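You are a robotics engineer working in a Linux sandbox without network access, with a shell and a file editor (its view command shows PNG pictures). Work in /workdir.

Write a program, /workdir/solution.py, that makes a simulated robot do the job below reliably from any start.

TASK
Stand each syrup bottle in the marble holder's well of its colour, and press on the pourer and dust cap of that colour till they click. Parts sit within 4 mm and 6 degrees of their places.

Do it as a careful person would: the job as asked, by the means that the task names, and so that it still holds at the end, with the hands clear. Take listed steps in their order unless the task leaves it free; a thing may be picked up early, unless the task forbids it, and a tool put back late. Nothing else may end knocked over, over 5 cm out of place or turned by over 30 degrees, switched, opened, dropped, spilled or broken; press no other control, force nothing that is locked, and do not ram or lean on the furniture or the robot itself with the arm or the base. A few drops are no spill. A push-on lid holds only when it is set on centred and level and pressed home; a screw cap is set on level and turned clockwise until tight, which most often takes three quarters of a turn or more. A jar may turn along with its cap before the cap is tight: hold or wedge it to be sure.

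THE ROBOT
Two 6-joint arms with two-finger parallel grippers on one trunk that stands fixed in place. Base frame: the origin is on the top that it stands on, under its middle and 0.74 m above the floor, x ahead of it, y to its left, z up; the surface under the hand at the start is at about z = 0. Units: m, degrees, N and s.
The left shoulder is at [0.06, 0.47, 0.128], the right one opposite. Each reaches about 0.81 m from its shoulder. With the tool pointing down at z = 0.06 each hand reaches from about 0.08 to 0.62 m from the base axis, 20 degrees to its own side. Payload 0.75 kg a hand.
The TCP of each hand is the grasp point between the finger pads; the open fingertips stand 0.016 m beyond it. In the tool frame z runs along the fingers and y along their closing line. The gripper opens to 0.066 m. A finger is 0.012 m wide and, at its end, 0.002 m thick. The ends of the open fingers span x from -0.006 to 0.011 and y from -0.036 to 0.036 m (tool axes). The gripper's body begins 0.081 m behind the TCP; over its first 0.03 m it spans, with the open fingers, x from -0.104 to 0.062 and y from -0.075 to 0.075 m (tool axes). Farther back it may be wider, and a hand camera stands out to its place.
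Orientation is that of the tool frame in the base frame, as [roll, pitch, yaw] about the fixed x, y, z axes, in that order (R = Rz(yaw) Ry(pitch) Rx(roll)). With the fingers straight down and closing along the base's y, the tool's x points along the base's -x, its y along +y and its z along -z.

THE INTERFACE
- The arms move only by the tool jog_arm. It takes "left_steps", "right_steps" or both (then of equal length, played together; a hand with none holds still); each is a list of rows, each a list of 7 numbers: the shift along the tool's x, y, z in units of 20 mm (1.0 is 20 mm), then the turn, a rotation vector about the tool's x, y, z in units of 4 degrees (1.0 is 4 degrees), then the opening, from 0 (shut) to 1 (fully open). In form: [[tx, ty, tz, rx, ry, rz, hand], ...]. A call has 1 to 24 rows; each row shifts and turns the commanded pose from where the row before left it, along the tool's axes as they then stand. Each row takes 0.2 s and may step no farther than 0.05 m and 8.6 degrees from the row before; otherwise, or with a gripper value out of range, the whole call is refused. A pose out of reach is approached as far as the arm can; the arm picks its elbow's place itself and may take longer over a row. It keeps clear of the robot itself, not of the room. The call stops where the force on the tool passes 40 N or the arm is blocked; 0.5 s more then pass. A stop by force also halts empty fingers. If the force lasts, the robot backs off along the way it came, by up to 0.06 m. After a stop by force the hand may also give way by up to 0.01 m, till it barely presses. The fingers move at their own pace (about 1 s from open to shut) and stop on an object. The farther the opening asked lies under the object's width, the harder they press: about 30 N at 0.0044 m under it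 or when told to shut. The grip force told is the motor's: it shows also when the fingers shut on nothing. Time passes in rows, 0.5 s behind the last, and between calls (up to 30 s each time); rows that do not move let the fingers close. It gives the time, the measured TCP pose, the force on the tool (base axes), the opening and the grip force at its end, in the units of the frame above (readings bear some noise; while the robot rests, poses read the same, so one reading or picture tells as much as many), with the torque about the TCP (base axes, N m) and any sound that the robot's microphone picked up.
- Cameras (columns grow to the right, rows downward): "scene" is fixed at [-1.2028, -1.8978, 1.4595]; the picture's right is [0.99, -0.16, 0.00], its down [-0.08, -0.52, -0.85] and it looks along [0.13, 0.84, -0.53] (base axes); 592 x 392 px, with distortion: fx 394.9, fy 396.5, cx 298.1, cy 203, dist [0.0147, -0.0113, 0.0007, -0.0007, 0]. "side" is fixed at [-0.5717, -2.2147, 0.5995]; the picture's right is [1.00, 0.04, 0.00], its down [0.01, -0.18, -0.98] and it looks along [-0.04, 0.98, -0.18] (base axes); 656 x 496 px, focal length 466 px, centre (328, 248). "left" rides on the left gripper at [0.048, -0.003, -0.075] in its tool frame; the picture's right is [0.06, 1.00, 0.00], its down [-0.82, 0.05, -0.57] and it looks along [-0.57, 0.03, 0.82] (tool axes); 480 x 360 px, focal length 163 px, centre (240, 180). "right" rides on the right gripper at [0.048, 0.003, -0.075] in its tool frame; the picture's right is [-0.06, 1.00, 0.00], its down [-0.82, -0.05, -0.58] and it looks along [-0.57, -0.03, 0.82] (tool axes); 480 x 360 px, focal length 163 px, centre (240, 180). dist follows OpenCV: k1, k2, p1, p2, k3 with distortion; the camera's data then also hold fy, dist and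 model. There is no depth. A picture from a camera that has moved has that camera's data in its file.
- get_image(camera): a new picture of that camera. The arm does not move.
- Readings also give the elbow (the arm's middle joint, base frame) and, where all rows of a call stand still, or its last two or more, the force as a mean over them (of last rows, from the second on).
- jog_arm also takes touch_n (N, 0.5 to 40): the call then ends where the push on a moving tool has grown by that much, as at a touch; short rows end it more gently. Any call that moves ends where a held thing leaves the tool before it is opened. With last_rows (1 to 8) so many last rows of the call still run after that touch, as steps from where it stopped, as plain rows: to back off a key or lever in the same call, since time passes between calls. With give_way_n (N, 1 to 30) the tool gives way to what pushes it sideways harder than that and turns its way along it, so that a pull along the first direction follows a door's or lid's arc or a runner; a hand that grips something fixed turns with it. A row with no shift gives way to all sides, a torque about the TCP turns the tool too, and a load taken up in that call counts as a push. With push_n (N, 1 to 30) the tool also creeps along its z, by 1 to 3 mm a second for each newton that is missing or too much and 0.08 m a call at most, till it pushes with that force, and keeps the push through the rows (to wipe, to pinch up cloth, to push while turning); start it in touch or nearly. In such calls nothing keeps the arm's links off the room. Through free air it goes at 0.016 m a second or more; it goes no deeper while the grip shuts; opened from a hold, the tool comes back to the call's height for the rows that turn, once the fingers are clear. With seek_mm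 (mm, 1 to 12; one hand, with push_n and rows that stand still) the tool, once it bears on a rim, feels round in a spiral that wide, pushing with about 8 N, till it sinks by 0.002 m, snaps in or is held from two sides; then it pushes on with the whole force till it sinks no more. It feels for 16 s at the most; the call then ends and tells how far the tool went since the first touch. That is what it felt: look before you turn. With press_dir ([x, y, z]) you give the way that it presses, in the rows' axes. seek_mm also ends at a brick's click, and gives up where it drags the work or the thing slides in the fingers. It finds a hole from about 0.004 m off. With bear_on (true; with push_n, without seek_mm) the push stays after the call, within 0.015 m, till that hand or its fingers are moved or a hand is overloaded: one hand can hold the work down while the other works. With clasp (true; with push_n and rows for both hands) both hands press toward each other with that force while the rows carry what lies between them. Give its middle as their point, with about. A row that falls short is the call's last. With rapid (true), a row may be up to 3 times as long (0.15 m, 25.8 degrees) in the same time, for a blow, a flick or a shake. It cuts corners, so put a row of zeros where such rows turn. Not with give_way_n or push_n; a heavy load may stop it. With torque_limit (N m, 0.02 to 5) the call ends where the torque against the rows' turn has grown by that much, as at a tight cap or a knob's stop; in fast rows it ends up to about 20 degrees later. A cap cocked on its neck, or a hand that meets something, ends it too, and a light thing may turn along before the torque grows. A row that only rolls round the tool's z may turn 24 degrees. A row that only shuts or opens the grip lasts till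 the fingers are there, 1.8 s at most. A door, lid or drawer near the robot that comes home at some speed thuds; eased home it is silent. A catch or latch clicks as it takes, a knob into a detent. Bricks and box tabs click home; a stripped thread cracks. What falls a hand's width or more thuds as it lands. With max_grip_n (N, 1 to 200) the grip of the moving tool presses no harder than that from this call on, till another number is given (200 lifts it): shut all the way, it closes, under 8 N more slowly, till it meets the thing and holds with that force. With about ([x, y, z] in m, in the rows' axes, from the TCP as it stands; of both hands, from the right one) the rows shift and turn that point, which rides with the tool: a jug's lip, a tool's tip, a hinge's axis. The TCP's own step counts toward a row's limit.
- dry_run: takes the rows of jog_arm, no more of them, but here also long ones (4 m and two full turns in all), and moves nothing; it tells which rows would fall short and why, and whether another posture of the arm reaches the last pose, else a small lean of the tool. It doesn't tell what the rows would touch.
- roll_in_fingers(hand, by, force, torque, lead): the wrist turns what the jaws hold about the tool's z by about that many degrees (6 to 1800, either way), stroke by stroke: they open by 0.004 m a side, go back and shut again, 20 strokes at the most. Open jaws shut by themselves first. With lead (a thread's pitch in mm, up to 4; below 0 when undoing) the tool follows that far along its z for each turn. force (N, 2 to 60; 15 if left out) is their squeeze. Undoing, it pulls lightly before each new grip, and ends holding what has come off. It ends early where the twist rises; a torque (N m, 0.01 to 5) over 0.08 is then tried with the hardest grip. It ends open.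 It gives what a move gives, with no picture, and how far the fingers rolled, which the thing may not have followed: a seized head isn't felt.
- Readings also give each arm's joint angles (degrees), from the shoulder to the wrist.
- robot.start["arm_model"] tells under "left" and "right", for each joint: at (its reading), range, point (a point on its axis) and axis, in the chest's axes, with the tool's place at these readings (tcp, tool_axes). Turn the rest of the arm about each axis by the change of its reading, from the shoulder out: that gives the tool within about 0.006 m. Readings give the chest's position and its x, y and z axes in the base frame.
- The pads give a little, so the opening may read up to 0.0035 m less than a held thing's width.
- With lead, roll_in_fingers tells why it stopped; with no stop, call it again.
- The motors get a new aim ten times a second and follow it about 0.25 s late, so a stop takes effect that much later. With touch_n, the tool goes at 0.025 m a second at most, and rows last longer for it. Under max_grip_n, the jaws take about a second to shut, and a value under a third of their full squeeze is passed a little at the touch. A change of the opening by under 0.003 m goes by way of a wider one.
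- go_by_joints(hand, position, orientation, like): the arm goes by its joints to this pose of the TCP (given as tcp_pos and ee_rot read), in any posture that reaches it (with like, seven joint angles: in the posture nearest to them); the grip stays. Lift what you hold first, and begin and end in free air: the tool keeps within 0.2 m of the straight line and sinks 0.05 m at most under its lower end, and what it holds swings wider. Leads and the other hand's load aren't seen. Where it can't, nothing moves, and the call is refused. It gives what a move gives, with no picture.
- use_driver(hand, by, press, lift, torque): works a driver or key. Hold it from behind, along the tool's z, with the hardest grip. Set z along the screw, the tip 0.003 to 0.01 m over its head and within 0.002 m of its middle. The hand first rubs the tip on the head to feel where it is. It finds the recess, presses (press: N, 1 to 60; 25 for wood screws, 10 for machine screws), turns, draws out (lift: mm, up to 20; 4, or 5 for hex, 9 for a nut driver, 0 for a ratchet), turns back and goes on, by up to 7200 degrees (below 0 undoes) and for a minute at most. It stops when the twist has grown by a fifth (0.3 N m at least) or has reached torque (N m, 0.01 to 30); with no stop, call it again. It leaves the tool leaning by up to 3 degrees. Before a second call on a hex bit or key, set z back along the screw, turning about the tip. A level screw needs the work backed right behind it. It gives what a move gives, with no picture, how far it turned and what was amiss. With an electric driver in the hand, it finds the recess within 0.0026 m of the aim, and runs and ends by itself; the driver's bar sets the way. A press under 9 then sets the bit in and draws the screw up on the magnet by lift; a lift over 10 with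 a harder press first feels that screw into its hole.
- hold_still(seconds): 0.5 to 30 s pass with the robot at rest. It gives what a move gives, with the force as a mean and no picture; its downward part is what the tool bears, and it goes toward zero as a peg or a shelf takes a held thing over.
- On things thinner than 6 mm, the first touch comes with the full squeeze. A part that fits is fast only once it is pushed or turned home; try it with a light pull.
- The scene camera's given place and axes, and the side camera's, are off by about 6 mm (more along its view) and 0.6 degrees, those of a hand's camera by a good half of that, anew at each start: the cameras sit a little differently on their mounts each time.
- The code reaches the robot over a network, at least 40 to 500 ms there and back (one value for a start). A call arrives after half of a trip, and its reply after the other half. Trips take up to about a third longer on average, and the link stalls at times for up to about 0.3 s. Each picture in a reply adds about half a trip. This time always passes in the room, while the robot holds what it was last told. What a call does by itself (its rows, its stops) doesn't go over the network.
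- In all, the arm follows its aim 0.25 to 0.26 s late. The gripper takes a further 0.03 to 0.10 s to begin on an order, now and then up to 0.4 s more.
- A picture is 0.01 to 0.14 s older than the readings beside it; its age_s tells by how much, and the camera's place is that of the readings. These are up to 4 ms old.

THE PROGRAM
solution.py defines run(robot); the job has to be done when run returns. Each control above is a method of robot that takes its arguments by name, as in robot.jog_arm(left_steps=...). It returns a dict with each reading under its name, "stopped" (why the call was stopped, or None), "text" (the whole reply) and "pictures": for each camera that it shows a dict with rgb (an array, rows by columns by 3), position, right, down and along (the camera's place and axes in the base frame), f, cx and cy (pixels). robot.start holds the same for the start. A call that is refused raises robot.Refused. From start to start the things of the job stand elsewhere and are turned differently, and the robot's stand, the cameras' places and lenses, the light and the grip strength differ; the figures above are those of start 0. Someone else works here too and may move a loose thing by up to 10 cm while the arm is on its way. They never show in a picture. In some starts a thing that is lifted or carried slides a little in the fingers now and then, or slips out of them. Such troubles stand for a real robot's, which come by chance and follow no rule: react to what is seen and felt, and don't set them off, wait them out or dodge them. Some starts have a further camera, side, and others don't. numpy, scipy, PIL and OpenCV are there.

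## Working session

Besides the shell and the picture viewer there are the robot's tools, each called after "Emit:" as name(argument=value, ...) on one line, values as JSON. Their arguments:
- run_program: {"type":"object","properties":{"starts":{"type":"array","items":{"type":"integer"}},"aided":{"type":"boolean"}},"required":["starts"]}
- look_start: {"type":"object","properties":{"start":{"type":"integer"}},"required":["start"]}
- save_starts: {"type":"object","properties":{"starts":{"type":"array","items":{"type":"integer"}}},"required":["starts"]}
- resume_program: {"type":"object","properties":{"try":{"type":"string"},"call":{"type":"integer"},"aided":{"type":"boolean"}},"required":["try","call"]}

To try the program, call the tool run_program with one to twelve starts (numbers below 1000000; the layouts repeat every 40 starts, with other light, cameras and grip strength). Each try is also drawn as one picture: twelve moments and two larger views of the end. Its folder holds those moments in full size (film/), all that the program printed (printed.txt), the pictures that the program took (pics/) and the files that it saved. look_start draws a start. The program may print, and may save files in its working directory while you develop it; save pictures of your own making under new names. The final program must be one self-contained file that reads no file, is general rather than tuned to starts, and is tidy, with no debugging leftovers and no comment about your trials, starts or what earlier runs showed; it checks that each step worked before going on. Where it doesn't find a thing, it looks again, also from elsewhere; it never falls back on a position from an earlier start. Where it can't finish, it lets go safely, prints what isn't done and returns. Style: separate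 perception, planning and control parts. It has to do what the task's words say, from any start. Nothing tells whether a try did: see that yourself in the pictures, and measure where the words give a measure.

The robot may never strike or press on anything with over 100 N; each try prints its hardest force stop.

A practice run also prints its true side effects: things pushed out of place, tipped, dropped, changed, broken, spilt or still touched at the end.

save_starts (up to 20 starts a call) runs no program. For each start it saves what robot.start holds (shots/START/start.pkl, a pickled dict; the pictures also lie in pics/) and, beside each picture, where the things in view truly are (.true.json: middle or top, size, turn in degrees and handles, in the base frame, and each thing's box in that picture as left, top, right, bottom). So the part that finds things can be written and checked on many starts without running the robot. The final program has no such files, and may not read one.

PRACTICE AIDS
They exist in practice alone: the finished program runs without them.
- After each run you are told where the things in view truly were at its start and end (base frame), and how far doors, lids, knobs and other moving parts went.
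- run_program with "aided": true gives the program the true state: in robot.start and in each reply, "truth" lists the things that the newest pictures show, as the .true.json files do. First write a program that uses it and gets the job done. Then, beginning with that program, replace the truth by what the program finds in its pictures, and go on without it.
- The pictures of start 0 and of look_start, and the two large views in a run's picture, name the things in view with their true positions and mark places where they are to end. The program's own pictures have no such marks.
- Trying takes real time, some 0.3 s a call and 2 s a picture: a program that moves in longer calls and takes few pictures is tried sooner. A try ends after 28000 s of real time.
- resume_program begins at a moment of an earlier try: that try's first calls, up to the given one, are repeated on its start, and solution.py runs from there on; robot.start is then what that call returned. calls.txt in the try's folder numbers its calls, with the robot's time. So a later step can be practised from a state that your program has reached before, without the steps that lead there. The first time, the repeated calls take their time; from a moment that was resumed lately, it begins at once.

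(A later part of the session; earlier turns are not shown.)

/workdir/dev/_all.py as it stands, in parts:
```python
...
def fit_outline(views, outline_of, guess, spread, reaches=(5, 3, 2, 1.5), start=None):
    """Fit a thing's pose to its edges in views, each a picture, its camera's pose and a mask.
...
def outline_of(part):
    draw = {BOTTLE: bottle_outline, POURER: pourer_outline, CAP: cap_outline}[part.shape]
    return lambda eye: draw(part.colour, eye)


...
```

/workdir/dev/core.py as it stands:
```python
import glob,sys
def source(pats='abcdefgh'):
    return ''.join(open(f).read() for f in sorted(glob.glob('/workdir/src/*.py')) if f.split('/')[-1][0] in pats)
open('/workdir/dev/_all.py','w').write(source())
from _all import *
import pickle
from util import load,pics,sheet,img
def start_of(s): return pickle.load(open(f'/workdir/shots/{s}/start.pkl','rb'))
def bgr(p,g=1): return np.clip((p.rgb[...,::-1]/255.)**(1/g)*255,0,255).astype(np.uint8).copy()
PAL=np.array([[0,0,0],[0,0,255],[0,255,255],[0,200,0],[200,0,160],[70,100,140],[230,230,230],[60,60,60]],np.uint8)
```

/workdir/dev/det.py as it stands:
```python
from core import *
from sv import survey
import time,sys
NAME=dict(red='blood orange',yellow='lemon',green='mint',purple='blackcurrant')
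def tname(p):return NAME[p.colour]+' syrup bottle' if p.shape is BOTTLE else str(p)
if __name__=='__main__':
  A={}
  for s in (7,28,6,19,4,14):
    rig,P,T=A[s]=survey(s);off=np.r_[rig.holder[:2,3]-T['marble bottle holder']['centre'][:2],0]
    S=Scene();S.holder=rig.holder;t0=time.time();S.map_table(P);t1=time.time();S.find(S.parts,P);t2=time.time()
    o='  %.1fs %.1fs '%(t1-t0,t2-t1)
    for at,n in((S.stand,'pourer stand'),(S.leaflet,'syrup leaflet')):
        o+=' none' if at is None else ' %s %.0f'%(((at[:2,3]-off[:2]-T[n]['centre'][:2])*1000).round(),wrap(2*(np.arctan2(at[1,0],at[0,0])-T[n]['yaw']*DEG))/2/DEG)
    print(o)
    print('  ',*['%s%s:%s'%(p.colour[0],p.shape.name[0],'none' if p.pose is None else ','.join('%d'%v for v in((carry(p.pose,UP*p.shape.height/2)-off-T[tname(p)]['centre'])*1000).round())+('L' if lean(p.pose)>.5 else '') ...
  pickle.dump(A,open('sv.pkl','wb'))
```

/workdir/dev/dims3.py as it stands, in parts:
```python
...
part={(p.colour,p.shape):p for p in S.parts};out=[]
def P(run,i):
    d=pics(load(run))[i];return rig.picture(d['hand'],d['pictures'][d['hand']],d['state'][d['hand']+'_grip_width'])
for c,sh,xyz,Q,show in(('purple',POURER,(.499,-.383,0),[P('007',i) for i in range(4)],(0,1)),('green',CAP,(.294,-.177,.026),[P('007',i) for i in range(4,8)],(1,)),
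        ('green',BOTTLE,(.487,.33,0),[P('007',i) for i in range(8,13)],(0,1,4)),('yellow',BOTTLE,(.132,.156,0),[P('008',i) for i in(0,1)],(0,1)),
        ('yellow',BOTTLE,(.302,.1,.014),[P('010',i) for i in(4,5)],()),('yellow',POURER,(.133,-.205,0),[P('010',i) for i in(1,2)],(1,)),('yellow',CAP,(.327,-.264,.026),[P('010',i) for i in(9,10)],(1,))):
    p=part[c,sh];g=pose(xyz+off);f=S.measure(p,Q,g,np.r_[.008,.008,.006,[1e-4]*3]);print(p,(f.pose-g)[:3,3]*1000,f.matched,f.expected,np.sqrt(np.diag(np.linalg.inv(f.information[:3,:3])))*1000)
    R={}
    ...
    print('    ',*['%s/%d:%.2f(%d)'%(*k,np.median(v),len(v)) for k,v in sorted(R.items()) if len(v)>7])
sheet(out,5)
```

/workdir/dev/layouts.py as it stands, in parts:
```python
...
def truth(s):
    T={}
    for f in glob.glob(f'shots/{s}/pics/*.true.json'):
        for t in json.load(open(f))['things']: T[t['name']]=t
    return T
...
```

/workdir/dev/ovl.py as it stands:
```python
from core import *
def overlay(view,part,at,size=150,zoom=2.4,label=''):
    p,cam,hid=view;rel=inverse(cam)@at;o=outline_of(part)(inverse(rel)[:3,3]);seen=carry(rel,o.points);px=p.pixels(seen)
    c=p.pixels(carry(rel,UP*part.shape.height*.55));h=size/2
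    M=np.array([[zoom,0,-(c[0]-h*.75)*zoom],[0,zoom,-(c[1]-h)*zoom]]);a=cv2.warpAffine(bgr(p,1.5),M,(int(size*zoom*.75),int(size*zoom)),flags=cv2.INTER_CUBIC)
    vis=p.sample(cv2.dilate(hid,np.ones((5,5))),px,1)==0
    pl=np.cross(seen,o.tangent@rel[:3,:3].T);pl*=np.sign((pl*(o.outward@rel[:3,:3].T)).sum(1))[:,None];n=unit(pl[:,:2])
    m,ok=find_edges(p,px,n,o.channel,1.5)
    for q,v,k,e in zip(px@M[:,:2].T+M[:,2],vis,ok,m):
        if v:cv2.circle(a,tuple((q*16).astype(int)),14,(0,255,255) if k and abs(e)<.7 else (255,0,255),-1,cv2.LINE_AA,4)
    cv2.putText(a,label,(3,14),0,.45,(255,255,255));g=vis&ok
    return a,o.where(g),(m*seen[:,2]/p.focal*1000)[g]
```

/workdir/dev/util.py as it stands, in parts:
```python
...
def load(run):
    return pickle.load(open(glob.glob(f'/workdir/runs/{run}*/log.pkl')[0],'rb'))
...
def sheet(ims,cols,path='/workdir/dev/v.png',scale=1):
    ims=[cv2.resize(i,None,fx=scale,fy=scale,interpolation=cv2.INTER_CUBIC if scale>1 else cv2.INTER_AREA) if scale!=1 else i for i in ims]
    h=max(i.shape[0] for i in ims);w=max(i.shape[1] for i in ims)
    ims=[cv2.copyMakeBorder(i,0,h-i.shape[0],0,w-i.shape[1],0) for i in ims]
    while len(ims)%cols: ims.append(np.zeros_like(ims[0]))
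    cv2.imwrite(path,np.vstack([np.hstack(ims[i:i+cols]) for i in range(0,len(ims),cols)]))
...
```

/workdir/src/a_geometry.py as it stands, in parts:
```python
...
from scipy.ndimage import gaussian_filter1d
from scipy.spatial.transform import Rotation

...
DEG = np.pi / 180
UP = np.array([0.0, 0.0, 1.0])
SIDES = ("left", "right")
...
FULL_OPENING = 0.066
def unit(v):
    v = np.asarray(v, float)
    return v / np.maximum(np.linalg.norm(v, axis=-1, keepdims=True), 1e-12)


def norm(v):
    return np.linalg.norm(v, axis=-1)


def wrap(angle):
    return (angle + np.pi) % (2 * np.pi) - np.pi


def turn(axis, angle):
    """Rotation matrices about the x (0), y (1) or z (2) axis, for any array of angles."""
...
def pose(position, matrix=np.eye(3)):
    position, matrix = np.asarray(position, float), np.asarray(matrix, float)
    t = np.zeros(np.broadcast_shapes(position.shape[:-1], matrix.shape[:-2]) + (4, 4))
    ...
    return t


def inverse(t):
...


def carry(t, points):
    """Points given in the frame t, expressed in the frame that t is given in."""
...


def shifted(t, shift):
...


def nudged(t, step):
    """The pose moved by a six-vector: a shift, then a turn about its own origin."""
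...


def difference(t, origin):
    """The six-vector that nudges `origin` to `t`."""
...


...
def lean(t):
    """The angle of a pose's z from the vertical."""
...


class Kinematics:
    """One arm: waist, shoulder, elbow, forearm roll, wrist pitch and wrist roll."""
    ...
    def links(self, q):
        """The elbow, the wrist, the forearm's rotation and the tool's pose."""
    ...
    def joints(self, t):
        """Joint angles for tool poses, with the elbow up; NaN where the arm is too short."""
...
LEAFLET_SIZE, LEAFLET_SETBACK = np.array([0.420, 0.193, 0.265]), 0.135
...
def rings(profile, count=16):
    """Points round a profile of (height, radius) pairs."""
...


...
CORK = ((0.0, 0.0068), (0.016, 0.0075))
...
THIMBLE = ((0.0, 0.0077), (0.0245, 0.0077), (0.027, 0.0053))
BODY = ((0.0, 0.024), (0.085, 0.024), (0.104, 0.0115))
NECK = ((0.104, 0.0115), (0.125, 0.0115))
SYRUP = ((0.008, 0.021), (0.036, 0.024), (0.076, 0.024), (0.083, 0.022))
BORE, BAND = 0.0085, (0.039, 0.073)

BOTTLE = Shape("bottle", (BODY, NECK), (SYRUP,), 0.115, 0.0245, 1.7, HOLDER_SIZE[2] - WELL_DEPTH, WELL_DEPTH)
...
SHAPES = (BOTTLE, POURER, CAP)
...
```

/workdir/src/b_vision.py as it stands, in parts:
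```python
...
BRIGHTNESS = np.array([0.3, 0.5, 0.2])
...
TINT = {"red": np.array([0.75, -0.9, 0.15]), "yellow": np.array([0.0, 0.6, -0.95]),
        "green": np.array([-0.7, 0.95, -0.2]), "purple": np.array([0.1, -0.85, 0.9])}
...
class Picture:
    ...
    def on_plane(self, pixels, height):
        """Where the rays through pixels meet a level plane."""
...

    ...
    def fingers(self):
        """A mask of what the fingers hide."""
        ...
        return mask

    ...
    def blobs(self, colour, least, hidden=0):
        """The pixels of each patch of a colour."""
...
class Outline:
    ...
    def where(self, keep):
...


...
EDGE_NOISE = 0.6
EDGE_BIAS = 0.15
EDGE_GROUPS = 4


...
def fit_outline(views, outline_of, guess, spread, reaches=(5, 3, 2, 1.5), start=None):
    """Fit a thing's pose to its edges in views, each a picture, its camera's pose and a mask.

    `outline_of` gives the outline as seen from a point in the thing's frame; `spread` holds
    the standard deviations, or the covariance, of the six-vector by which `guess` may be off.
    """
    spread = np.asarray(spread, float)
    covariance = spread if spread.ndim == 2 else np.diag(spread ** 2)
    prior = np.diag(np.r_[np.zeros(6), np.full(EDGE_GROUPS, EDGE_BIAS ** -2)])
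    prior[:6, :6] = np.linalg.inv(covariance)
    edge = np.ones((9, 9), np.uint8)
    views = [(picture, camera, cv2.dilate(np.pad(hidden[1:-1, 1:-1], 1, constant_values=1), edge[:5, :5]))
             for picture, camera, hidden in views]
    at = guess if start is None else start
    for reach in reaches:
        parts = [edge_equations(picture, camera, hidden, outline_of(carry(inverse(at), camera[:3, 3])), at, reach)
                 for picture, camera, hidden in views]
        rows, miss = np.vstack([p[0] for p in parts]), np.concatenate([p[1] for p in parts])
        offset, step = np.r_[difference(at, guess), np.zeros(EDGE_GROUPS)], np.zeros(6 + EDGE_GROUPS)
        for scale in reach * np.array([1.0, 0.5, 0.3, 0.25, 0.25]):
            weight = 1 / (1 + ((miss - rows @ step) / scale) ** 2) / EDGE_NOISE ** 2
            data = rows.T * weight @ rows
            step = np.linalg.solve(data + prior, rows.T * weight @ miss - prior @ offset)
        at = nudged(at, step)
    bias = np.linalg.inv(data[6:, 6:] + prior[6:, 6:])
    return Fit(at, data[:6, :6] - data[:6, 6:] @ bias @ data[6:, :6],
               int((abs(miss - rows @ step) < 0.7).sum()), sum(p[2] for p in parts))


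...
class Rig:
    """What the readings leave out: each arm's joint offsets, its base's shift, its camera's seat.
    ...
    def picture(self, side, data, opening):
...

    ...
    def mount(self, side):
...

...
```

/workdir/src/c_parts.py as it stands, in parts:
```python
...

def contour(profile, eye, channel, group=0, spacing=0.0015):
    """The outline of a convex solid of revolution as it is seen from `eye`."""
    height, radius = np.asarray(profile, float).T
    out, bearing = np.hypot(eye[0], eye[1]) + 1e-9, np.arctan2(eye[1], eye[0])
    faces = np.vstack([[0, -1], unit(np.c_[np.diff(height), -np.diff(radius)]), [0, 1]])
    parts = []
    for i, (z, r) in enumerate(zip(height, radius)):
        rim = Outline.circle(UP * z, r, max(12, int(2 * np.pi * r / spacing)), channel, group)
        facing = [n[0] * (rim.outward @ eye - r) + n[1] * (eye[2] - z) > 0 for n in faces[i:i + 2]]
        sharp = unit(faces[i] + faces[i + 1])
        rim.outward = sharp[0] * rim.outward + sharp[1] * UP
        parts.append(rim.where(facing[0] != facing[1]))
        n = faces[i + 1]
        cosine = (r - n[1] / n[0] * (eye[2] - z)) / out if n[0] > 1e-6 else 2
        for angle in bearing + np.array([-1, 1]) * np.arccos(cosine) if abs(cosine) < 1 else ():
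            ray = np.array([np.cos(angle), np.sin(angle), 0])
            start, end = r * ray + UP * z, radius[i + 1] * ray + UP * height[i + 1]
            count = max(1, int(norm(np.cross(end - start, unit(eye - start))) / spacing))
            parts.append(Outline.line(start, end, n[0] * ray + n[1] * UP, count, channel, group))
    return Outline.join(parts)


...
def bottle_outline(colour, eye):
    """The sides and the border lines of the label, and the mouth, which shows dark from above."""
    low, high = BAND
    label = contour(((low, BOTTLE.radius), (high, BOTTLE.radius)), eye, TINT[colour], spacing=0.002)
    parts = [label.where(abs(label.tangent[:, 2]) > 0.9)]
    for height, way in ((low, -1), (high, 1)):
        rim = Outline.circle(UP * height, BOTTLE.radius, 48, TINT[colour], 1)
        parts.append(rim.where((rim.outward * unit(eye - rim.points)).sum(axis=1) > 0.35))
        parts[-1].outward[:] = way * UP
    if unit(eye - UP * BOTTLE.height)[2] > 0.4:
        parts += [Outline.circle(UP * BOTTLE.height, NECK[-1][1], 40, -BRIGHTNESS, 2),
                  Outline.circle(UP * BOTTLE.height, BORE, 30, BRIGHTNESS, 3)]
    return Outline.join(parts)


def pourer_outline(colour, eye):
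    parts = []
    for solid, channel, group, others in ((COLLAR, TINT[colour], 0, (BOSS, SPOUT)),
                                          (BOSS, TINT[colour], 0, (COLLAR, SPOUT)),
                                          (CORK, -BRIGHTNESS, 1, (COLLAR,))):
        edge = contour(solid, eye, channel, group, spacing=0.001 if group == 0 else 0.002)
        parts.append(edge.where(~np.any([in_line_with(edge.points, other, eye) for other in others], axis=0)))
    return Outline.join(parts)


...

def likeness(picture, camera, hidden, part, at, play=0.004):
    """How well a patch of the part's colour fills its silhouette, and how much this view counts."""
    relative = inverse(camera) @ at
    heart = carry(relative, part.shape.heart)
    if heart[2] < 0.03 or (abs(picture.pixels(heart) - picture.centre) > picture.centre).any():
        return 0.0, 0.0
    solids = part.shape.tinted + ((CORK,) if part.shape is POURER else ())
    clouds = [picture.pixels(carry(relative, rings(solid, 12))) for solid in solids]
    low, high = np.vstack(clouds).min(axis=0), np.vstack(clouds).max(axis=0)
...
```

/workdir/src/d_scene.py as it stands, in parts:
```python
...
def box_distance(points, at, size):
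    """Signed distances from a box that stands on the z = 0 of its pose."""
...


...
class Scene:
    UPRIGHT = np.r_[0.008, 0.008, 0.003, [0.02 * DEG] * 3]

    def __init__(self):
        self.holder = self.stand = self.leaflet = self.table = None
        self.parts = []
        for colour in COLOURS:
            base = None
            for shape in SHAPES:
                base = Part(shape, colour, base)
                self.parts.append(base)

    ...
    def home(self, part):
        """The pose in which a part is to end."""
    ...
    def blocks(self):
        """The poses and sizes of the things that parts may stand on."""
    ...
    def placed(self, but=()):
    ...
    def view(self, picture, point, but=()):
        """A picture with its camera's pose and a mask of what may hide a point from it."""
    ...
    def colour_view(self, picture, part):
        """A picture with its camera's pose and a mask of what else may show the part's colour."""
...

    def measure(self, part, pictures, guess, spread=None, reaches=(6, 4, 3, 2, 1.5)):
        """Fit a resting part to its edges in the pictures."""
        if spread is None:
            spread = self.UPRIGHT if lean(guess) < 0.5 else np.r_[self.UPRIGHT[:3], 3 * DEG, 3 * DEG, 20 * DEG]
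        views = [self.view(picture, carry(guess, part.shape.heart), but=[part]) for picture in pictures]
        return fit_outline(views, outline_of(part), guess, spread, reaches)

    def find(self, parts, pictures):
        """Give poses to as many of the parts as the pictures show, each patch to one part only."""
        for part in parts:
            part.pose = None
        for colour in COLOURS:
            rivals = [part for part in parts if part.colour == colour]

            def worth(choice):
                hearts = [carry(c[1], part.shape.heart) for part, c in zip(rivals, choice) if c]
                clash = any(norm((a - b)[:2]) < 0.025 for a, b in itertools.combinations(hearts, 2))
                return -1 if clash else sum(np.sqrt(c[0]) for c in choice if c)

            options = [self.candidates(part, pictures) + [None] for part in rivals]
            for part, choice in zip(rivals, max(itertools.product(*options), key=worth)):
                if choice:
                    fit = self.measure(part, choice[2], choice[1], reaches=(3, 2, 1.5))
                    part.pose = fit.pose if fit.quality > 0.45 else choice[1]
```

View /workdir/dev/v.png

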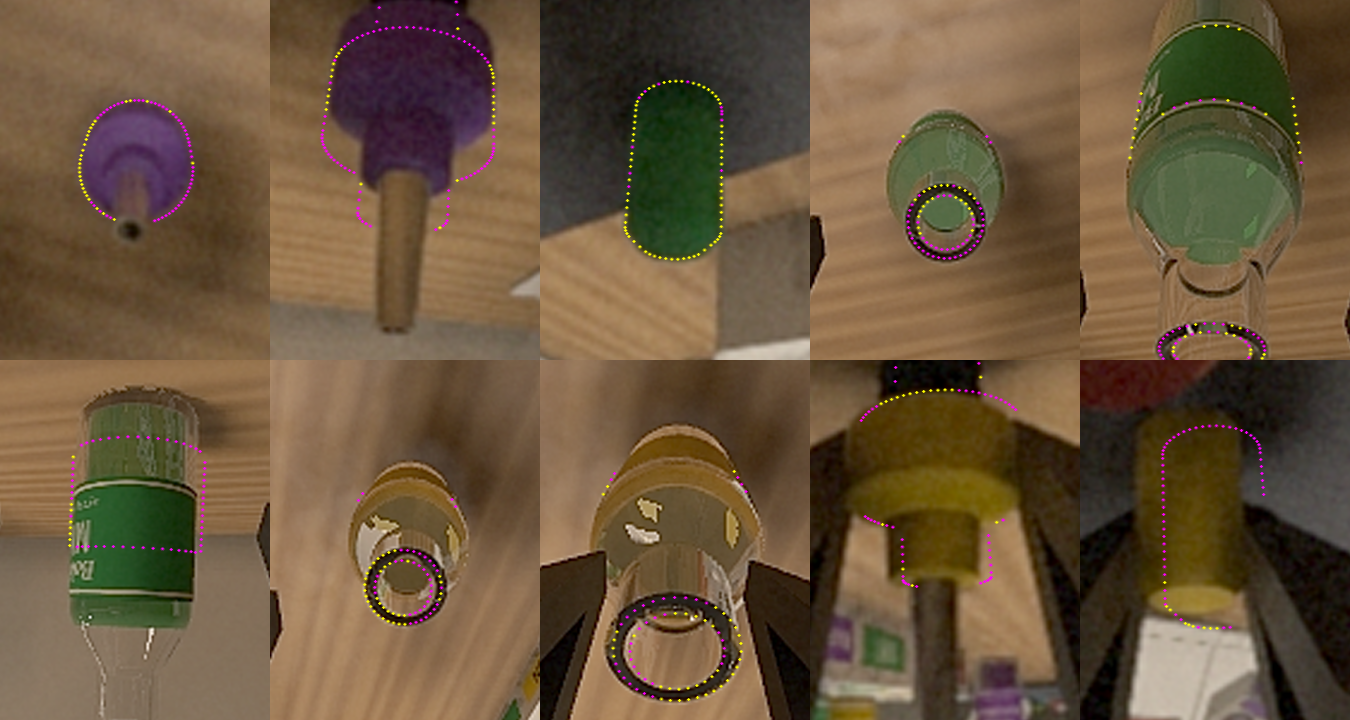

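```bash
cd /workdir; python - <<'E'
s=open('src/d_scene.py').read()
old=s[s.index("    def measure"):s.index("    def find")]
new='''    def measure(self, part, pictures, guess, sideways=0.008, upward=0.003, reaches=(6, 4, 3, 2, 1.5)):
        """Fit a resting part to its edges in the pictures.

        A first picture leaves the distance open, so with several the fit begins all along its ray.
        """
        turns = [0.02] * 3 if lean(guess) < 0.5 else [3, 3, 20]
        spread = np.r_[sideways, sideways, upward, np.array(turns) * DEG]
        heart = carry(guess, part.shape.heart)
        views = [self.view(picture, heart, but=[part]) for picture in pictures]
        start = guess
        if len(views) > 1:
            ray = unit(heart - views[0][1][:3, 3])
            start = max((fit_outline(views, outline_of(part), guess, spread, (4, 2), shifted(guess, ray * step))
                         for step in np.arange(-4, 5) * upward), key=lambda fit: fit.matched).pose
            reaches = (2, 1.5)
        return fit_outline(views, outline_of(part), guess, spread, reaches, start)

'''
s=s.replace(old,new).replace("    UPRIGHT = np.r_[0.008, 0.008, 0.003, [0.02 * DEG] * 3]\n\n","")
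s=s.replace("self.measure(part, choice[2], choice[1], reaches=(3, 2, 1.5))","self.measure(part, choice[2], choice[1], upward=0.002, reaches=(3, 2, 1.5))")
open('src/d_scene.py','w').write(s)
s=open('src/a_geometry.py').read()
s=s.replace("(0.104, 0.0115))\nNECK = ((0.104, 0.0115), (0.125, 0.0115))","(0.104, 0.012))\nNECK = ((0.104, 0.012), (0.125, 0.012))").replace("BORE, BAND = 0.0085","BORE, BAND = 0.009")
open('src/a_geometry.py','w').write(s)
s=open('dev/dims3.py').read()
s=s.replace("def P(run,i):","""_j=Kinematics.joints
def j2(self,t):
    q=_j(self,t)
    return np.r_[q[:3],wrap(q[3]+np.pi),-q[4],wrap(q[5]+np.pi)] if abs(q[3])>2 else q
Kinematics.joints=j2
def P(run,i):""").replace("np.r_[.008,.008,.006,[1e-4]*3]",".008,.004")
s=s.replace("[P('008',i) for i in(0,1)],(0,1)","[P('008',i) for i in(0,)],(0,)").replace("[P('010',i) for i in(4,5)],()","[P('010',i) for i in(4,5)],(1,)").replace("[P('010',i) for i in(1,2)],(1,)","[P('010',i) for i in(2,)],(0,)").replace("(.133,-.205,0)","(.136,-.206,-.001)").replace("[P('010',i) for i in(9,10)],(1,)","[P('010',i) for i in(10,)],(0,)").replace("(.327,-.264,.026)","(.326,-.268,.026)")
s=s.replace("sheet(out,5)","sheet(out,5)")
open('dev/dims3.py','w').write(s)
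E
cd dev; python dims3.py
```

```text
purple pourer [-2.22 -0.01 -4.92] 267 437 [0.11 0.04 0.05]
     side/10:-0.02(130) side/11:-0.14(14) z0.0/7:-0.34(23) z16.0/13:-0.02(131) z28.5/13:-0.09(78) z40.0/6:-0.29(31)
green dust cap [-2.23  0.33 -1.9 ] 215 327 [0.08 0.1  0.06]
     side/10:-0.04(144) z0.0/8:-0.02(70) z24.5/8:-0.16(38) z27.0/5:-0.07(43)
green bottle [ 0.13 -1.58 -1.22] 213 340 [0.09 0.05 0.09]
     side/20:-0.05(98) z125.0/9:0.30(47) z125.0/12:0.42(58) z39.0/24:0.39(45) z73.0/24:0.21(54)
yellow bottle [-0.19  1.28  1.52] 69 74 [0.11 0.34 0.92]
     z125.0/9:-0.09(30) z125.0/12:0.10(40)
yellow bottle [ 0.04 -1.74  0.12] 131 185 [0.1  0.17 0.2 ]
     side/20:0.14(21) z125.0/9:0.18(54) z125.0/12:0.01(70) z73.0/24:-0.16(15)
yellow pourer [-2.92  0.33  0.66] 47 76 [0.2  0.53 0.25]
     side/10:0.27(13) z16.0/13:-0.18(28) z40.0/6:-0.04(11)
yellow dust cap [-5.3  -3.36  0.9 ] 31 52 [0.47 0.32 0.3 ]
     side/10:-0.19(14) z0.0/8:0.06(20) z27.0/5:0.00(9)
```

View /workdir/dev/v.png

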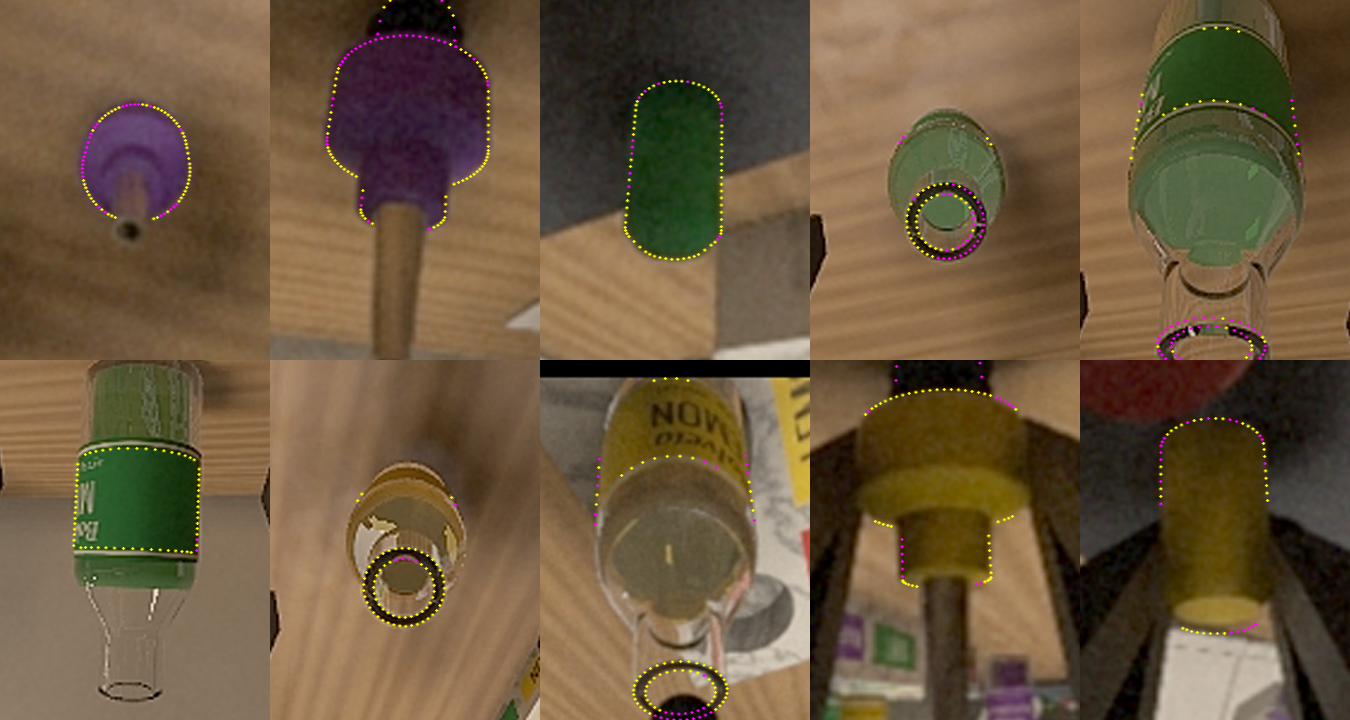

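```bash
cd /workdir; python - <<'E'
s=open('src/b_vision.py').read()
s=s.replace("EDGE_BIAS = 0.15\nEDGE_GROUPS = 4\n","EDGE_BIAS = np.array([0.15] * 3 + [0.5] * 4)  # how far blur may push each group of edges outward\nEDGE_GROUPS = len(EDGE_BIAS)\n")
s=s.replace("np.full(EDGE_GROUPS, EDGE_BIAS ** -2)","EDGE_BIAS ** -2")
open('src/b_vision.py','w').write(s)
s=open('src/c_parts.py').read()
s=s.replace("group=0, spacing","group=3, spacing").replace("48, TINT[colour], 1)","48, TINT[colour], 4)").replace("-BRIGHTNESS, 2),","-BRIGHTNESS, 5),").replace("30, BRIGHTNESS, 3)]","30, BRIGHTNESS, 6)]")
s=s.replace("TINT[colour], 0, (","TINT[colour], 3, (").replace("(CORK, -BRIGHTNESS, 1,","(CORK, -BRIGHTNESS, 4,").replace("if group == 0 else","if group == 3 else")
s=s.replace('''def likeness(''','''def sight_held(picture, part, grip, spread, start=None, reaches=(3, 2, 1.5)):
    """The fit of a part in the fingers, in the tool frame."""
    view = (picture, picture.rig.mount(picture.side), picture.fingers())
    return fit_outline([view], outline_of(part), grip, spread, reaches, start)


def follow_held(picture, part, grip):
    """The part's pose in the tool frame now that it may have slid from `grip`, or None if unseen."""
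    swing = np.cross([0, 1, 0], -part.shape.hold * grip[:3, 2])
    down = -picture.tool[2, :3] * [1, 0, 1]

    def spread(slide, twist):
        ways = np.array([np.r_[slide * unit(down), 0, 0, 0], np.r_[twist * swing, 0, twist, 0]])
        return ways.T @ ways + np.diag([0.3 * slide, 0.0005, 0.3 * slide, 1 * DEG, 0.1 * DEG, 1 * DEG]) ** 2

    kept = sight_held(picture, part, grip, spread(0.0006, 1 * DEG))
    if kept.quality > 0.75:
        return kept.pose
    starts = [nudged(grip, np.r_[slide * unit(down) + twist * swing, 0, twist, 0])
              for slide in np.arange(-0.004, 0.013, 0.002) for twist in np.array([0, -10, 10, -22, 22]) * DEG]
    slid = max((sight_held(picture, part, grip, spread(0.005, 10 * DEG), start, (4, 2.5, 1.5)) for start in starts),
               key=lambda fit: fit.matched - 0.5 * fit.expected)
    best = slid if slid.quality > kept.quality + 0.12 else kept
    return best.pose if best.quality > 0.35 else None


def likeness(''')
open('src/c_parts.py','w').write(s)
s=open('src/d_scene.py').read()
s=s.replace('''    def find(self''','''    def recognise(self, part, picture):
        """The fit of a part that the picture shows about where it was last seen, or None."""
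        view, heart = self.colour_view(picture, part), carry(part.pose, part.shape.heart)
        guesses = [part.pose] + [shifted(part.pose, picture.on_plane(pixels.mean(axis=0), heart[2]) - heart)
                                 for pixels in picture.blobs(part.colour, 10, view[2])]
        fits = [self.measure(part, [picture], at) for at in guesses if norm((at - part.pose)[:3, 3]) < 0.02]
        fits = [fit for fit in fits if fit.quality > 0.5 and fit.matched > 12
                and likeness(*view, part, fit.pose, 0.001)[0] > (0.15 if part.shape is BOTTLE else 0.5)]
        return max(fits, key=lambda fit: fit.matched, default=None)

    def find(self''')
open('src/d_scene.py','w').write(s)
E
cat > src/e_plan.py <<'E'


# ======================================================================================
# PLANNING: which arm takes a part, how it holds it, and the way there
# ======================================================================================

PAD = np.array([0.003, 0.0, 0.009])  # where the pads bear, in the tool frame
FINGER_ROOM = 0.026                  # how much wider than a part the fingers open
HOVER = 0.032                        # how far over its goal the hand steadies itself
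COMPLIANCE = 1 / np.array([55.0, 200.0, 180.0, 13.0, 38.0, 10.0])  # of each joint, in radians per N m
TILTS = np.array([-55, -45, -35, -10, 0, 10, 18, 26, 34, 42, 50, 58]) * DEG
YAWS = np.arange(0, 360, 12) * DEG


def surface(low, high, spacing):
    """Points on the faces of a box."""
    points = np.array(list(itertools.product(*(np.linspace(a, b, max(2, round((b - a) / spacing) + 1))
                                               for a, b in zip(low, high)))))
    return points[((points == low) | (points == high)).any(axis=1)]


FINGER = np.vstack([np.linspace(a, b, 8) for a, b in (
    ([0.009, 0.001, 0.016], [0.022, 0.024, -0.04]), ([-0.002, 0.001, 0.016], [-0.022, 0.024, -0.045]),
    ([0.009, 0.0, 0.016], [0.02, 0.002, -0.04]), ([-0.002, 0.0, 0.016], [-0.021, 0.004, -0.045]))]
    + [surface([-0.022, 0.004, -0.075], [0.028, 0.028, -0.052], 0.024)])
PALM = np.vstack([surface([-0.025, -0.075, -0.12], [0.025, 0.075, -0.081], 0.019),
                  surface([-0.104, -0.023, -0.14], [-0.04, 0.023, -0.081], 0.021),
                  surface([0.04, -0.023, -0.125], [0.064, 0.023, -0.073], 0.021)])
LIMB_RADIUS = 0.045


def limb_points(arm, q):
    """Points along the middle of the hand, the forearm and the upper arm."""
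    elbow, wrist, _, tool = arm.links(q)
    return np.stack([a + share * (b - a) for a, b, shares in (
        (wrist, tool[..., :3, 3], (0, 0.15, 0.3)), (wrist, elbow, np.arange(1, 9) / 8),
        (elbow, arm.shoulder, (0.15, 0.3, 0.45))) for share in shares], axis=-2)


def grip_pose(shape, tilt, yaw):
    """The tool's pose in the frame of a part that it holds."""
    matrix = turn(2, yaw) @ turn(1, np.pi - tilt)
    return pose(UP * shape.hold - matrix @ PAD, matrix)


def lookout(tool):
    """The pose from which a goal is looked at before the hand goes down to it."""
    return shifted(tool, 0.066 * UP - 0.035 * tool[..., :3, 2])


def lever(arm, q):
    """How the heights of the elbow, the wrist and the tool change with each joint."""
    elbow, wrist, _, tool = arm.links(np.asarray(q)[..., None, :] + 1e-5 * np.eye(7, 6, -1))
    return [(z[..., 1:] - z[..., :1]) / 1e-5 for z in (elbow[..., 2], wrist[..., 2], tool[..., 2, 3])]


class Obstacles:
    """Signed distances from everything that one arm must not touch."""

    def __init__(self, scene, rig, side, other_joints, but=(), standing_on=None):
        other = SIDES[1 - SIDES.index(side)]
        self.scene, self.floor = scene, 0.0
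        self.boxes = scene.blocks()
        if standing_on is not None:  # the fingers have to come near what the part stands on
            self.floor = -0.01
            self.boxes = [(at, size - 0.01 * UP * (abs(size[2] - standing_on) < 0.008)) for at, size in self.boxes]
        self.drums = [(part.pose, solid[0][0], solid[-1][0], max(0.006, max(r for _, r in solid)))
                      for part in scene.placed(but) for solid in part.shape.solids]
        self.drums += [(np.eye(4), 0, 0.035, 0.056), (np.eye(4), 0, 0.085, 0.042),
                       (pose([0.01, 0, 0.04], turn(1, -12 * DEG)), 0, 0.9, 0.024)]  # the mast
        for arm in rig.arms.values():
            foot = pose(arm.shoulder * [1, 1, 0])
            self.drums += [(foot, 0, 0.025, 0.104), (foot, 0, 0.08, 0.075), (foot, 0, 0.16, 0.055)]
        self.other = np.vstack([limb_points(rig.arms[other], other_joints),
                                carry(rig.tool(other, other_joints), PALM[::12] * [0.6, 0.6, 0.7])])

    def distance(self, points):
        flat = points.reshape(-1, 3)
        nearest = np.minimum(flat[:, 2] - self.floor, cKDTree(self.other).query(flat, distance_upper_bound=0.2)[0] - 0.07)
        for at, size in self.boxes:
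            near = flat[:, 2] < size[2] + 0.06
            nearest[near] = np.minimum(nearest[near], box_distance(flat[near], at, size))
        if self.scene.leaflet is not None:
            face = unit([0, -LEAFLET_SIZE[2], LEAFLET_SETBACK])
            over_face = (carry(inverse(self.scene.leaflet), flat) + [0, LEAFLET_SIZE[1] / 2, 0]) @ face
            nearest = np.minimum(nearest, np.maximum(box_distance(flat, self.scene.leaflet, LEAFLET_SIZE), over_face) - 0.004)
        for at, low, high, radius in self.drums:
            reach = high + radius + 0.06
            near = (abs(flat[:, 0] - at[0, 3]) < reach) & (abs(flat[:, 1] - at[1, 3]) < reach) & (flat[:, 2] < at[2, 3] + reach)
            x, y, z = carry(inverse(at), flat[near]).T
            out, up = np.hypot(x, y) - radius, np.maximum(low - z, z - high)
            inside = np.minimum(np.maximum(out, up), 0)
            nearest[near] = np.minimum(nearest[near], np.hypot(np.maximum(out, 0), np.maximum(up, 0)) + inside)
        return nearest.reshape(points.shape[:-1])


class Reach:
    """What one arm can do among the obstacles, with a given opening and load."""

    def __init__(self, rig, side, obstacles, opening, held=None):
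        self.rig, self.side, self.arm, self.obstacles, self.held = rig, side, rig.arms[side], obstacles, held
        finger = FINGER + [0, opening / 2, 0]
        self.points = np.vstack([finger, finger * [1, -1, 1], PALM])
        if held:
            shape, grip = held
            self.points = np.vstack([self.points] + [carry(grip, rings(np.vstack([solid, np.mean(solid[:2], axis=0)]), 10))
                                                     for solid in shape.solids])

    def clearance(self, q):
        hand = self.obstacles.distance(carry(self.rig.tool(self.side, q), self.points)).min(axis=-1)
        return np.minimum(hand, self.obstacles.distance(limb_points(self.arm, q)).min(axis=-1) - LIMB_RADIUS)

    def costs(self, tools, pressing=False):
        """How awkward it is to go down to each tool pose; infinite where it cannot be done."""
        stages = np.stack([tools, shifted(tools, HOVER * UP), shifted(tools, 0.055 * UP), lookout(tools)])
        q = self.rig.joints(self.side, stages)
        slack = self.arm.slack(q).min(axis=0)
        usable = (slack > 0) & (abs(q - q[0]).max(axis=(0, 2)) < 50 * DEG)
        cost, q = np.full(len(tools), np.inf), q[:, usable]
        if usable.any():
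            room = self.clearance(q[[0, 1, 3]]).min(axis=0)
            arms = lever(self.arm, q[0])[2]
            bend = norm((COMPLIANCE * arms)[:, 3:]) * 10 / DEG
            cost[usable] = np.where(room < 0.002, np.inf, (
                (np.maximum(0.02 - room, 0) / 0.007) ** 2 + (np.maximum(14 - slack[usable] / DEG, 0) / 10) ** 2
                + (q[0, :, 3] / (90 * DEG)) ** 2 + (q[0, :, 5] / (140 * DEG)) ** 2
                + ((COMPLIANCE * arms ** 2).sum(axis=1) / 0.003) ** 2 + pressing * (bend / 3) ** 2))
        return cost

    def straight(self, start, tool):
        """Joint angles along the straight line from joint angles to a tool pose."""
        here = self.rig.tool(self.side, start)
        step = difference(tool, here)
        return self.rig.joints(self.side, np.array([nudged(here, share * step) for share in np.linspace(0, 1, 9)]))

    def sweep(self, start, goal, level):
        """Joint angles from one posture to another, never lower than the line between their heights."""
        share = np.linspace(0, 1, 33)[:, None]
        q = start + share * (goal - start)
        if not level:
            return q
        tools = self.rig.tool(self.side, q)
        tools[:, 2, 3] = np.linspace(tools[0, 2, 3], tools[-1, 2, 3], len(q))
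        if self.held and self.held[0] is BOTTLE:
            axes = tools[:, :3, :3] @ self.held[1][:3, 2]
            wanted = unit(axes[0] + share * (axes[-1] - axes[0]))
            tools[:, :3, :3] = Rotation.from_rotvec(np.cross(axes, wanted)).as_matrix() @ tools[:, :3, :3]
        return self.rig.joints(self.side, tools)

    def raised(self, q, height):
        """The way up from a posture to a height, drawing in where the arm is too short for it."""
        tool = self.rig.tool(self.side, q)
        inward = unit((self.arm.shoulder - tool[:3, 3]) * [1, 1, 0])
        for drawn in (0, 0.02, 0.05, 0.09):
            way = self.straight(q, shifted(tool, UP * (height - tool[2, 3]) + drawn * inward))
            if self.smooth(way):
                return way
        return None

    def smooth(self, way):
        """Whether the arm can follow the way; it may be near a limit where the way ends."""
        slack = self.arm.slack(way)
        return slack.min() > min(0, slack[0], slack[-1]) - 1 * DEG and slack.min() > -8 * DEG and (
            abs(np.diff(way, axis=0)).max() < 20 * DEG)

    def passable(self, legs, margin):
        if not all(leg is not None and self.smooth(leg) for leg in legs):
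            return False
        way = np.vstack(legs)
        tools = self.rig.tool(self.side, way)
        if self.held and self.held[0] is BOTTLE:
            upright = (tools[:, 2, :3] @ self.held[1][:3, 2])
            if upright.min() < min(np.cos(15 * DEG), upright[0] - 0.02):
                return False
        room = self.clearance(way)
        ends = [room[i] - 0.003 + 0.25 * norm(tools[:, :3, 3] - tools[i, :3, 3]) for i in (0, -1)]
        return (room > np.minimum(margin, np.minimum(*ends))).all()

    def route(self, start, goal, margin=0.025):
        """The legs of the lowest clear way between two postures, or None."""
        low, high = sorted(self.rig.tool(self.side, np.array([start, goal]))[:, 2, 3])
        for margin, height in itertools.product((margin, margin / 2), np.r_[0, np.arange(low + 0.03, 0.42, 0.03)]):
            up, down = (self.raised(q, height) if self.rig.tool(self.side, q)[2, 3] < height else np.array([q, q])
                        for q in (start, goal))
            for level in (True, False) if up is not None and down is not None else ():
                legs = [up, self.sweep(up[-1], down[-1], level), down[::-1]]
                if self.passable(legs, margin):
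                    return [leg for leg in legs if abs(leg[-1] - leg[0]).max() > 1e-6]
        return None

    def detour(self, start, goal):
        """A route by way of a posture high over the table, or None."""
        tool = self.rig.tool(self.side, start)
        for radius, share, swivel in itertools.product((0.36, 0.46, 0.27), (0.5, 0.0, 1.0), (0, 0.7, -0.7)):
            bearing = start[0] + share * (goal[0] - start[0])
            heading = np.arctan2(-tool[0, 1], tool[1, 1])
            via = self.rig.joints(self.side, pose(
                self.arm.shoulder * [1, 1, 0] + turn(2, bearing) @ [radius, 0, 0.3], turn(2, bearing + swivel - heading) @ tool[:3, :3]))
            if self.arm.slack(via) > 5 * DEG and self.clearance(via) > 0.03:
                first = self.route(start, via)
                second = first and self.route(via, goal)
                if second:
                    return first + second
        return None


@dataclass
class Move:
    """One arm's part in getting a part home: the tool's pose at the grasp and where the part goes."""
    side: str
    grasp: np.ndarray
    goal: np.ndarray
    final: bool
    cost: float


class Planner:
    RELAY_COST = 7.0

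    def __init__(self, scene, rig, joints_of):
        self.scene, self.rig, self.joints_of = scene, rig, joints_of
        self.failures = []  # tool poses that went badly, to be shunned next time

    def reach(self, side, opening, held=None, but=(), standing_on=None):
        other = self.joints_of(SIDES[1 - SIDES.index(side)])
        return Reach(self.rig, side, Obstacles(self.scene, self.rig, side, other, but, standing_on), opening, held)

    def costs(self, side, part, tools, support, pressing=False):
        """The costs of tool poses at which the open fingers are round a part."""
        but = [part] + ([part.base, part.base.base] if part.base and support > 0.08 else [])
        cost = self.reach(side, part.shape.width + FINGER_ROOM, but=but, standing_on=support).costs(tools, pressing)
        for failed_side, failed in self.failures:
            alike = (norm(tools[:, :3, 3] - failed[:3, 3]) < 0.03) & (norm((tools - failed)[:, :3, :3].reshape(-1, 9)) < 0.6)
            cost += 2.0 * alike * (failed_side == side)
        return cost

    def grasps(self, side, part, at):
        """For each tilt in the hand: the cheapest tool pose to take a resting part with, and its cost."""
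        shape, lying = part.shape, lean(at) > 0.5
        support = min(carry(at, rings(np.vstack(shape.solids)))[:, 2])
        if lying:
            across = unit(np.cross(UP, at[:3, 2]))
            at = pose(at[:3, 3], np.c_[np.cross(across, at[:3, 2]), across, at[:3, 2]])
        tilts, yaws = np.meshgrid(TILTS, np.array([0, np.pi]) if lying else YAWS, indexing="ij")
        tools = at @ grip_pose(shape, tilts.ravel(), yaws.ravel())
        tips = carry(tools, FINGER[[0, 8]])[..., 2].min(axis=1)
        tools = shifted(tools, np.maximum(support + 0.003 - tips, 0)[:, None] * UP)
        slope = np.arccos(-tools[:, 2, 2])
        cost = np.full(len(tools), np.inf)
        usable = (slope < 60 * DEG) & (lying | (tilts.ravel() > -20 * DEG))
        cost[usable] = self.costs(side, part, tools[usable], support) + (slope[usable] / (45 * DEG)) ** 2
        best = cost.reshape(tilts.shape).argmin(axis=1) + np.arange(len(TILTS)) * tilts.shape[1]
        return tools[best], cost[best]

    def settings(self, side, part, grips, goal, final):
        """For each pose of the tool on a part: the cheapest tool pose to set it at a goal, and its cost."""
        tools = (goal @ pose([0, 0, 0], turn(2, YAWS)) @ grips[:, None]).reshape(-1, 4, 4)
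        cost = self.costs(side, part, tools, goal[2, 3], final and part.shape is not BOTTLE)
        best = cost.reshape(len(grips), -1).argmin(axis=1) + np.arange(len(grips)) * len(YAWS)
        return tools[best], cost[best]

    def homing(self, side, part):
        """For each tilt in the hand: the cost of putting a part home."""
        cost, usable = np.full(len(TILTS), np.inf), TILTS > -20 * DEG
        cost[usable] = self.settings(side, part, grip_pose(part.shape, TILTS[usable], 0), self.scene.home(part), True)[1]
        return cost + ((TILTS - 12 * DEG) / (28 * DEG)) ** 2

    def spots(self, part, side, taker):
        """Free spots on the table where one arm may stand a part for another to take it."""
        spots = self.scene.table.bare(0.035)
        spots = spots[(spots[:, 0] > 0.1) & (spots[:, 0] < 0.5)][::7]
        obstacles = self.reach(side, 0, but=[part]).obstacles
        obstacles.floor = -1
        room = np.minimum(obstacles.distance(spots + 0.02 * UP), obstacles.distance(spots + 0.08 * UP))
        score = (np.maximum(0.085 - room, 0) / 0.03) ** 2 + sum(
            ((norm((spots - self.rig.arms[s].shoulder)[:, :2]) - 0.4) / 0.11) ** 2 for s in (side, taker))
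        score += norm(spots - (part.pose if part.pose is not None else self.rig.tool(side, self.joints_of(side)))[:3, 3])
        chosen = []
        for i in np.argsort(score):
            if len(chosen) < 3 and room[i] > 0.04 and all(norm(spots[i] - spot[:3, 3]) > 0.07 for spot in chosen):
                chosen.append(pose(spots[i]))
        return chosen

    def plan(self, part):
        """The best next move for a resting part: straight home or by way of the table; or None."""
        grasps = {side: self.grasps(side, part, part.pose) for side in SIDES}
        homing = {side: self.homing(side, part) for side in SIDES}
        moves = []

        def offer(side, cost, goal, final):
            cost = grasps[side][1] + cost
            if np.isfinite(cost.min()):
                moves.append(Move(side, grasps[side][0][cost.argmin()], goal, final, cost.min()))

        for side in SIDES:
            offer(side, homing[side], self.scene.home(part), True)
        giver, taker = min(SIDES, key=lambda s: grasps[s][1].min()), min(SIDES, key=lambda s: homing[s].min())
        least = grasps[giver][1].min() + homing[taker].min() + self.RELAY_COST
        if np.isfinite(least) and all(move.cost > least for move in moves):
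            for spot in self.spots(part, giver, taker):
                onward = (self.grasps(taker, part, spot)[1] + homing[taker]).min()
                setting = self.settings(giver, part, grip_pose(part.shape, TILTS, 0), spot, False)[1]
                offer(giver, setting + onward + self.RELAY_COST, spot, False)
        return min(moves, key=lambda move: move.cost, default=None)

    def viewpoints(self, side, target, count, seen, heights=(0.2, 0.27), tilts=(-10, 40)):
        """Postures, as unlike each other and those `seen` as may be, that have a target in clear view."""
        rng, arm = np.random.default_rng(len(seen)), self.rig.arms[side]
        bearing = np.arctan2(*(target - arm.shoulder)[1::-1])
        turns = turn(2, bearing + rng.uniform(-75, 75, 500) * DEG) @ turn(1, np.pi - rng.uniform(*tilts, 500) * DEG)
        cameras = pose([0, 0, 0], turns) @ self.rig.mount(side)
        rays = np.einsum("nij,nj->ni", cameras[:, :3, :3], rng.uniform([-0.4, -0.75, 1], [0.4, -0.35, 1], (500, 3)))
        drop = rng.uniform(*heights, 500) + cameras[:, 2, 3] - target[2]
        q = self.rig.joints(side, pose(target - cameras[:, :3, 3] + rays * (drop / rays[:, 2])[:, None], turns))
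        q = q[(arm.slack(q) > 6 * DEG) & (abs(q[:, 0]) < 130 * DEG)]
        q = q[self.reach(side, FULL_OPENING).clearance(q) > 0.04] if len(q) else q
        chosen = []
        while len(chosen) < min(count, len(q)):
            chosen.append(q[norm(q[:, None] - np.array(list(seen) + chosen)).min(axis=1).argmax()])
        return chosen

    def overlook(self, side, inward, radius, height, tilt=0, swivel=0):
        """A posture over the table, by its bearing from the shoulder toward the other arm, in degrees."""
        way = -DEG if side == "left" else DEG
        place = self.rig.arms[side].shoulder * [1, 1, 0] + turn(2, way * inward) @ [radius, 0, height]
        return self.rig.joints(side, pose(place, turn(2, way * (inward + swivel)) @ turn(1, np.pi - tilt * DEG)))
E
sed -i 's/^from scipy.spatial.transform import Rotation/from scipy.spatial import cKDTree\nfrom scipy.spatial.transform import Rotation/' src/a_geometry.py
cd dev; cat > pl.py <<'E'
from core import *
from det import tname
import time,sys,os
from layouts import truth
A=pickle.load(open('sv.pkl','rb'));os.chdir('/workdir')
class Tab:
    def bare(s,m):
        x,y=np.meshgrid(np.arange(-.1,.6,.005),np.arange(-.5,.5,.005),indexing='ij');return np.dstack([x,y,0*x]).reshape(-1,3)
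def scene_of(s):
    T=A[s][2] if s in A else truth(s);S=Scene();S.table=Tab()
    at=lambda n:pose(np.r_[T[n]['centre'][:2],0],turn(2,T[n]['yaw']*DEG)) if n in T else None
    S.holder,S.stand,S.leaflet=at('marble bottle holder'),at('pourer stand'),at('syrup leaflet')
    for p in S.parts:
        t=T.get(tname(p))
        if t:
            R=np.eye(3) if t['centre'][2]>.02 else turn(2,s*1.3)@turn(1,np.pi/2);p.pose=pose(t['centre']-R@UP*p.shape.height/2,R)
    return S
for s in eval(sys.argv[1]):
    S=scene_of(s);rig=Rig(start_of(s));Q={};PL=Planner(S,rig,lambda h:Q[h]);park={h:PL.overlook(h,0,.25,.3) for h in SIDES};Q.update(park);o=[];t0=time.time()
    for sh in SHAPES:
        todo=[p for p in S.parts if p.shape is sh]
        while todo:
            for p in todo:
                if p.pose is None:p.pose=S.home(p);p.done=True
            todo=[p for p in todo if not p.done]
            M=[(PL.plan(p),p) for p in todo];ok=[x for x in M if x[0]]
            if not ok:
                for p in todo:o.append('FAIL '+str(p));p.pose=S.home(p)
                break
            m,p=min(ok,key=lambda x:x[0].cost);h=m.side;oth=SIDES[1-SIDES.index(h)];Q[oth]=park[oth];fl=''
            def go(q,held=None,w=.05):
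                global fl
                R=PL.reach(h,w,held);r=R.route(Q[h],q)
                if r is None:
                    r=R.detour(Q[h],q);fl+='D' if r else '!'
                Q[h]=q;return r
            go(rig.joints(h,lookout(m.grasp)));g=inverse(m.grasp)@p.pose;ly=lean(p.pose)>.5;p.pose=None
            T,c=PL.settings(h,p,inverse(g)[None],m.goal,m.final);r=go(rig.joints(h,lookout(T[0])),(sh,g),sh.width)
            p.pose=m.goal;p.done=m.final
            o.append('%s%s%d:%.0f%s%s'%(h[0].upper(),'_' if ly else '',round(np.arcsin(-inverse(g)[2,0]*-1)/DEG) if 0 else round(np.arccos(-T[0,2,2])/DEG),m.cost,'' if m.final else '>',fl))
            if len(o)>25:break
        o.append('|')
    print(s,'%.0fs'%(time.time()-t0),*o,flush=True)
E
python pl.py "range(0,8)"
```

```text
0 17s L10:1 L10:1 L10:1 L26:2 | L18:1 L26:3 R10:8> R26:3 R42:11 | R10:1 R18:1 R26:3 R42:6 |
1 10s L10:0 L10:1 L18:1 L26:2D | L10:1 R10:1 R18:2 R26:3 | R10:1 R18:1 R34:4 R42:6 |
2 9s L10:0 L10:1 L10:1 L10:1 | R10:9> R10:1 R34:6 | R26:2 R34:4 R58:13 |
3 15s L10:0 L10:0 L10:1 L18:1 | L10:1 L34:3 R10:1 R0:8> R50:13 | R10:1 R18:2 R34:4 R50:9 |
4 18s L10:0 L10:0 L10:0 L10:0 | L10:0 L10:0 L10:0 L10:1 | L10:1 L34:6 R0:8> R58:10 R0:10> FAIL red dust cap |
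5 12s L10:0 L10:1 L10:1 L26:2 | L0:1 R10:1 R26:2 R18:2 | R10:1 R18:1 R26:2 R42:6 |
6 47s L10:0 L10:0 L10:1 L0:1 | L0:1 L10:3 L10:3 R10:9> R0:9> R0:9> R0:9> R0:9> R0:9> R0:9> R0:9> R0:9> R0:9> R0:9> R0:9> R0:9> R0:9> R0:9> R0:9> R0:9> R0:9> | R10:1 |
7 16s L0:0 L10:1 L10:1 L18:1 | L10:1 L10:1 R10:9> R26:3 R_58:11 | R10:1 R18:1 R34:4 R42:6 |
```

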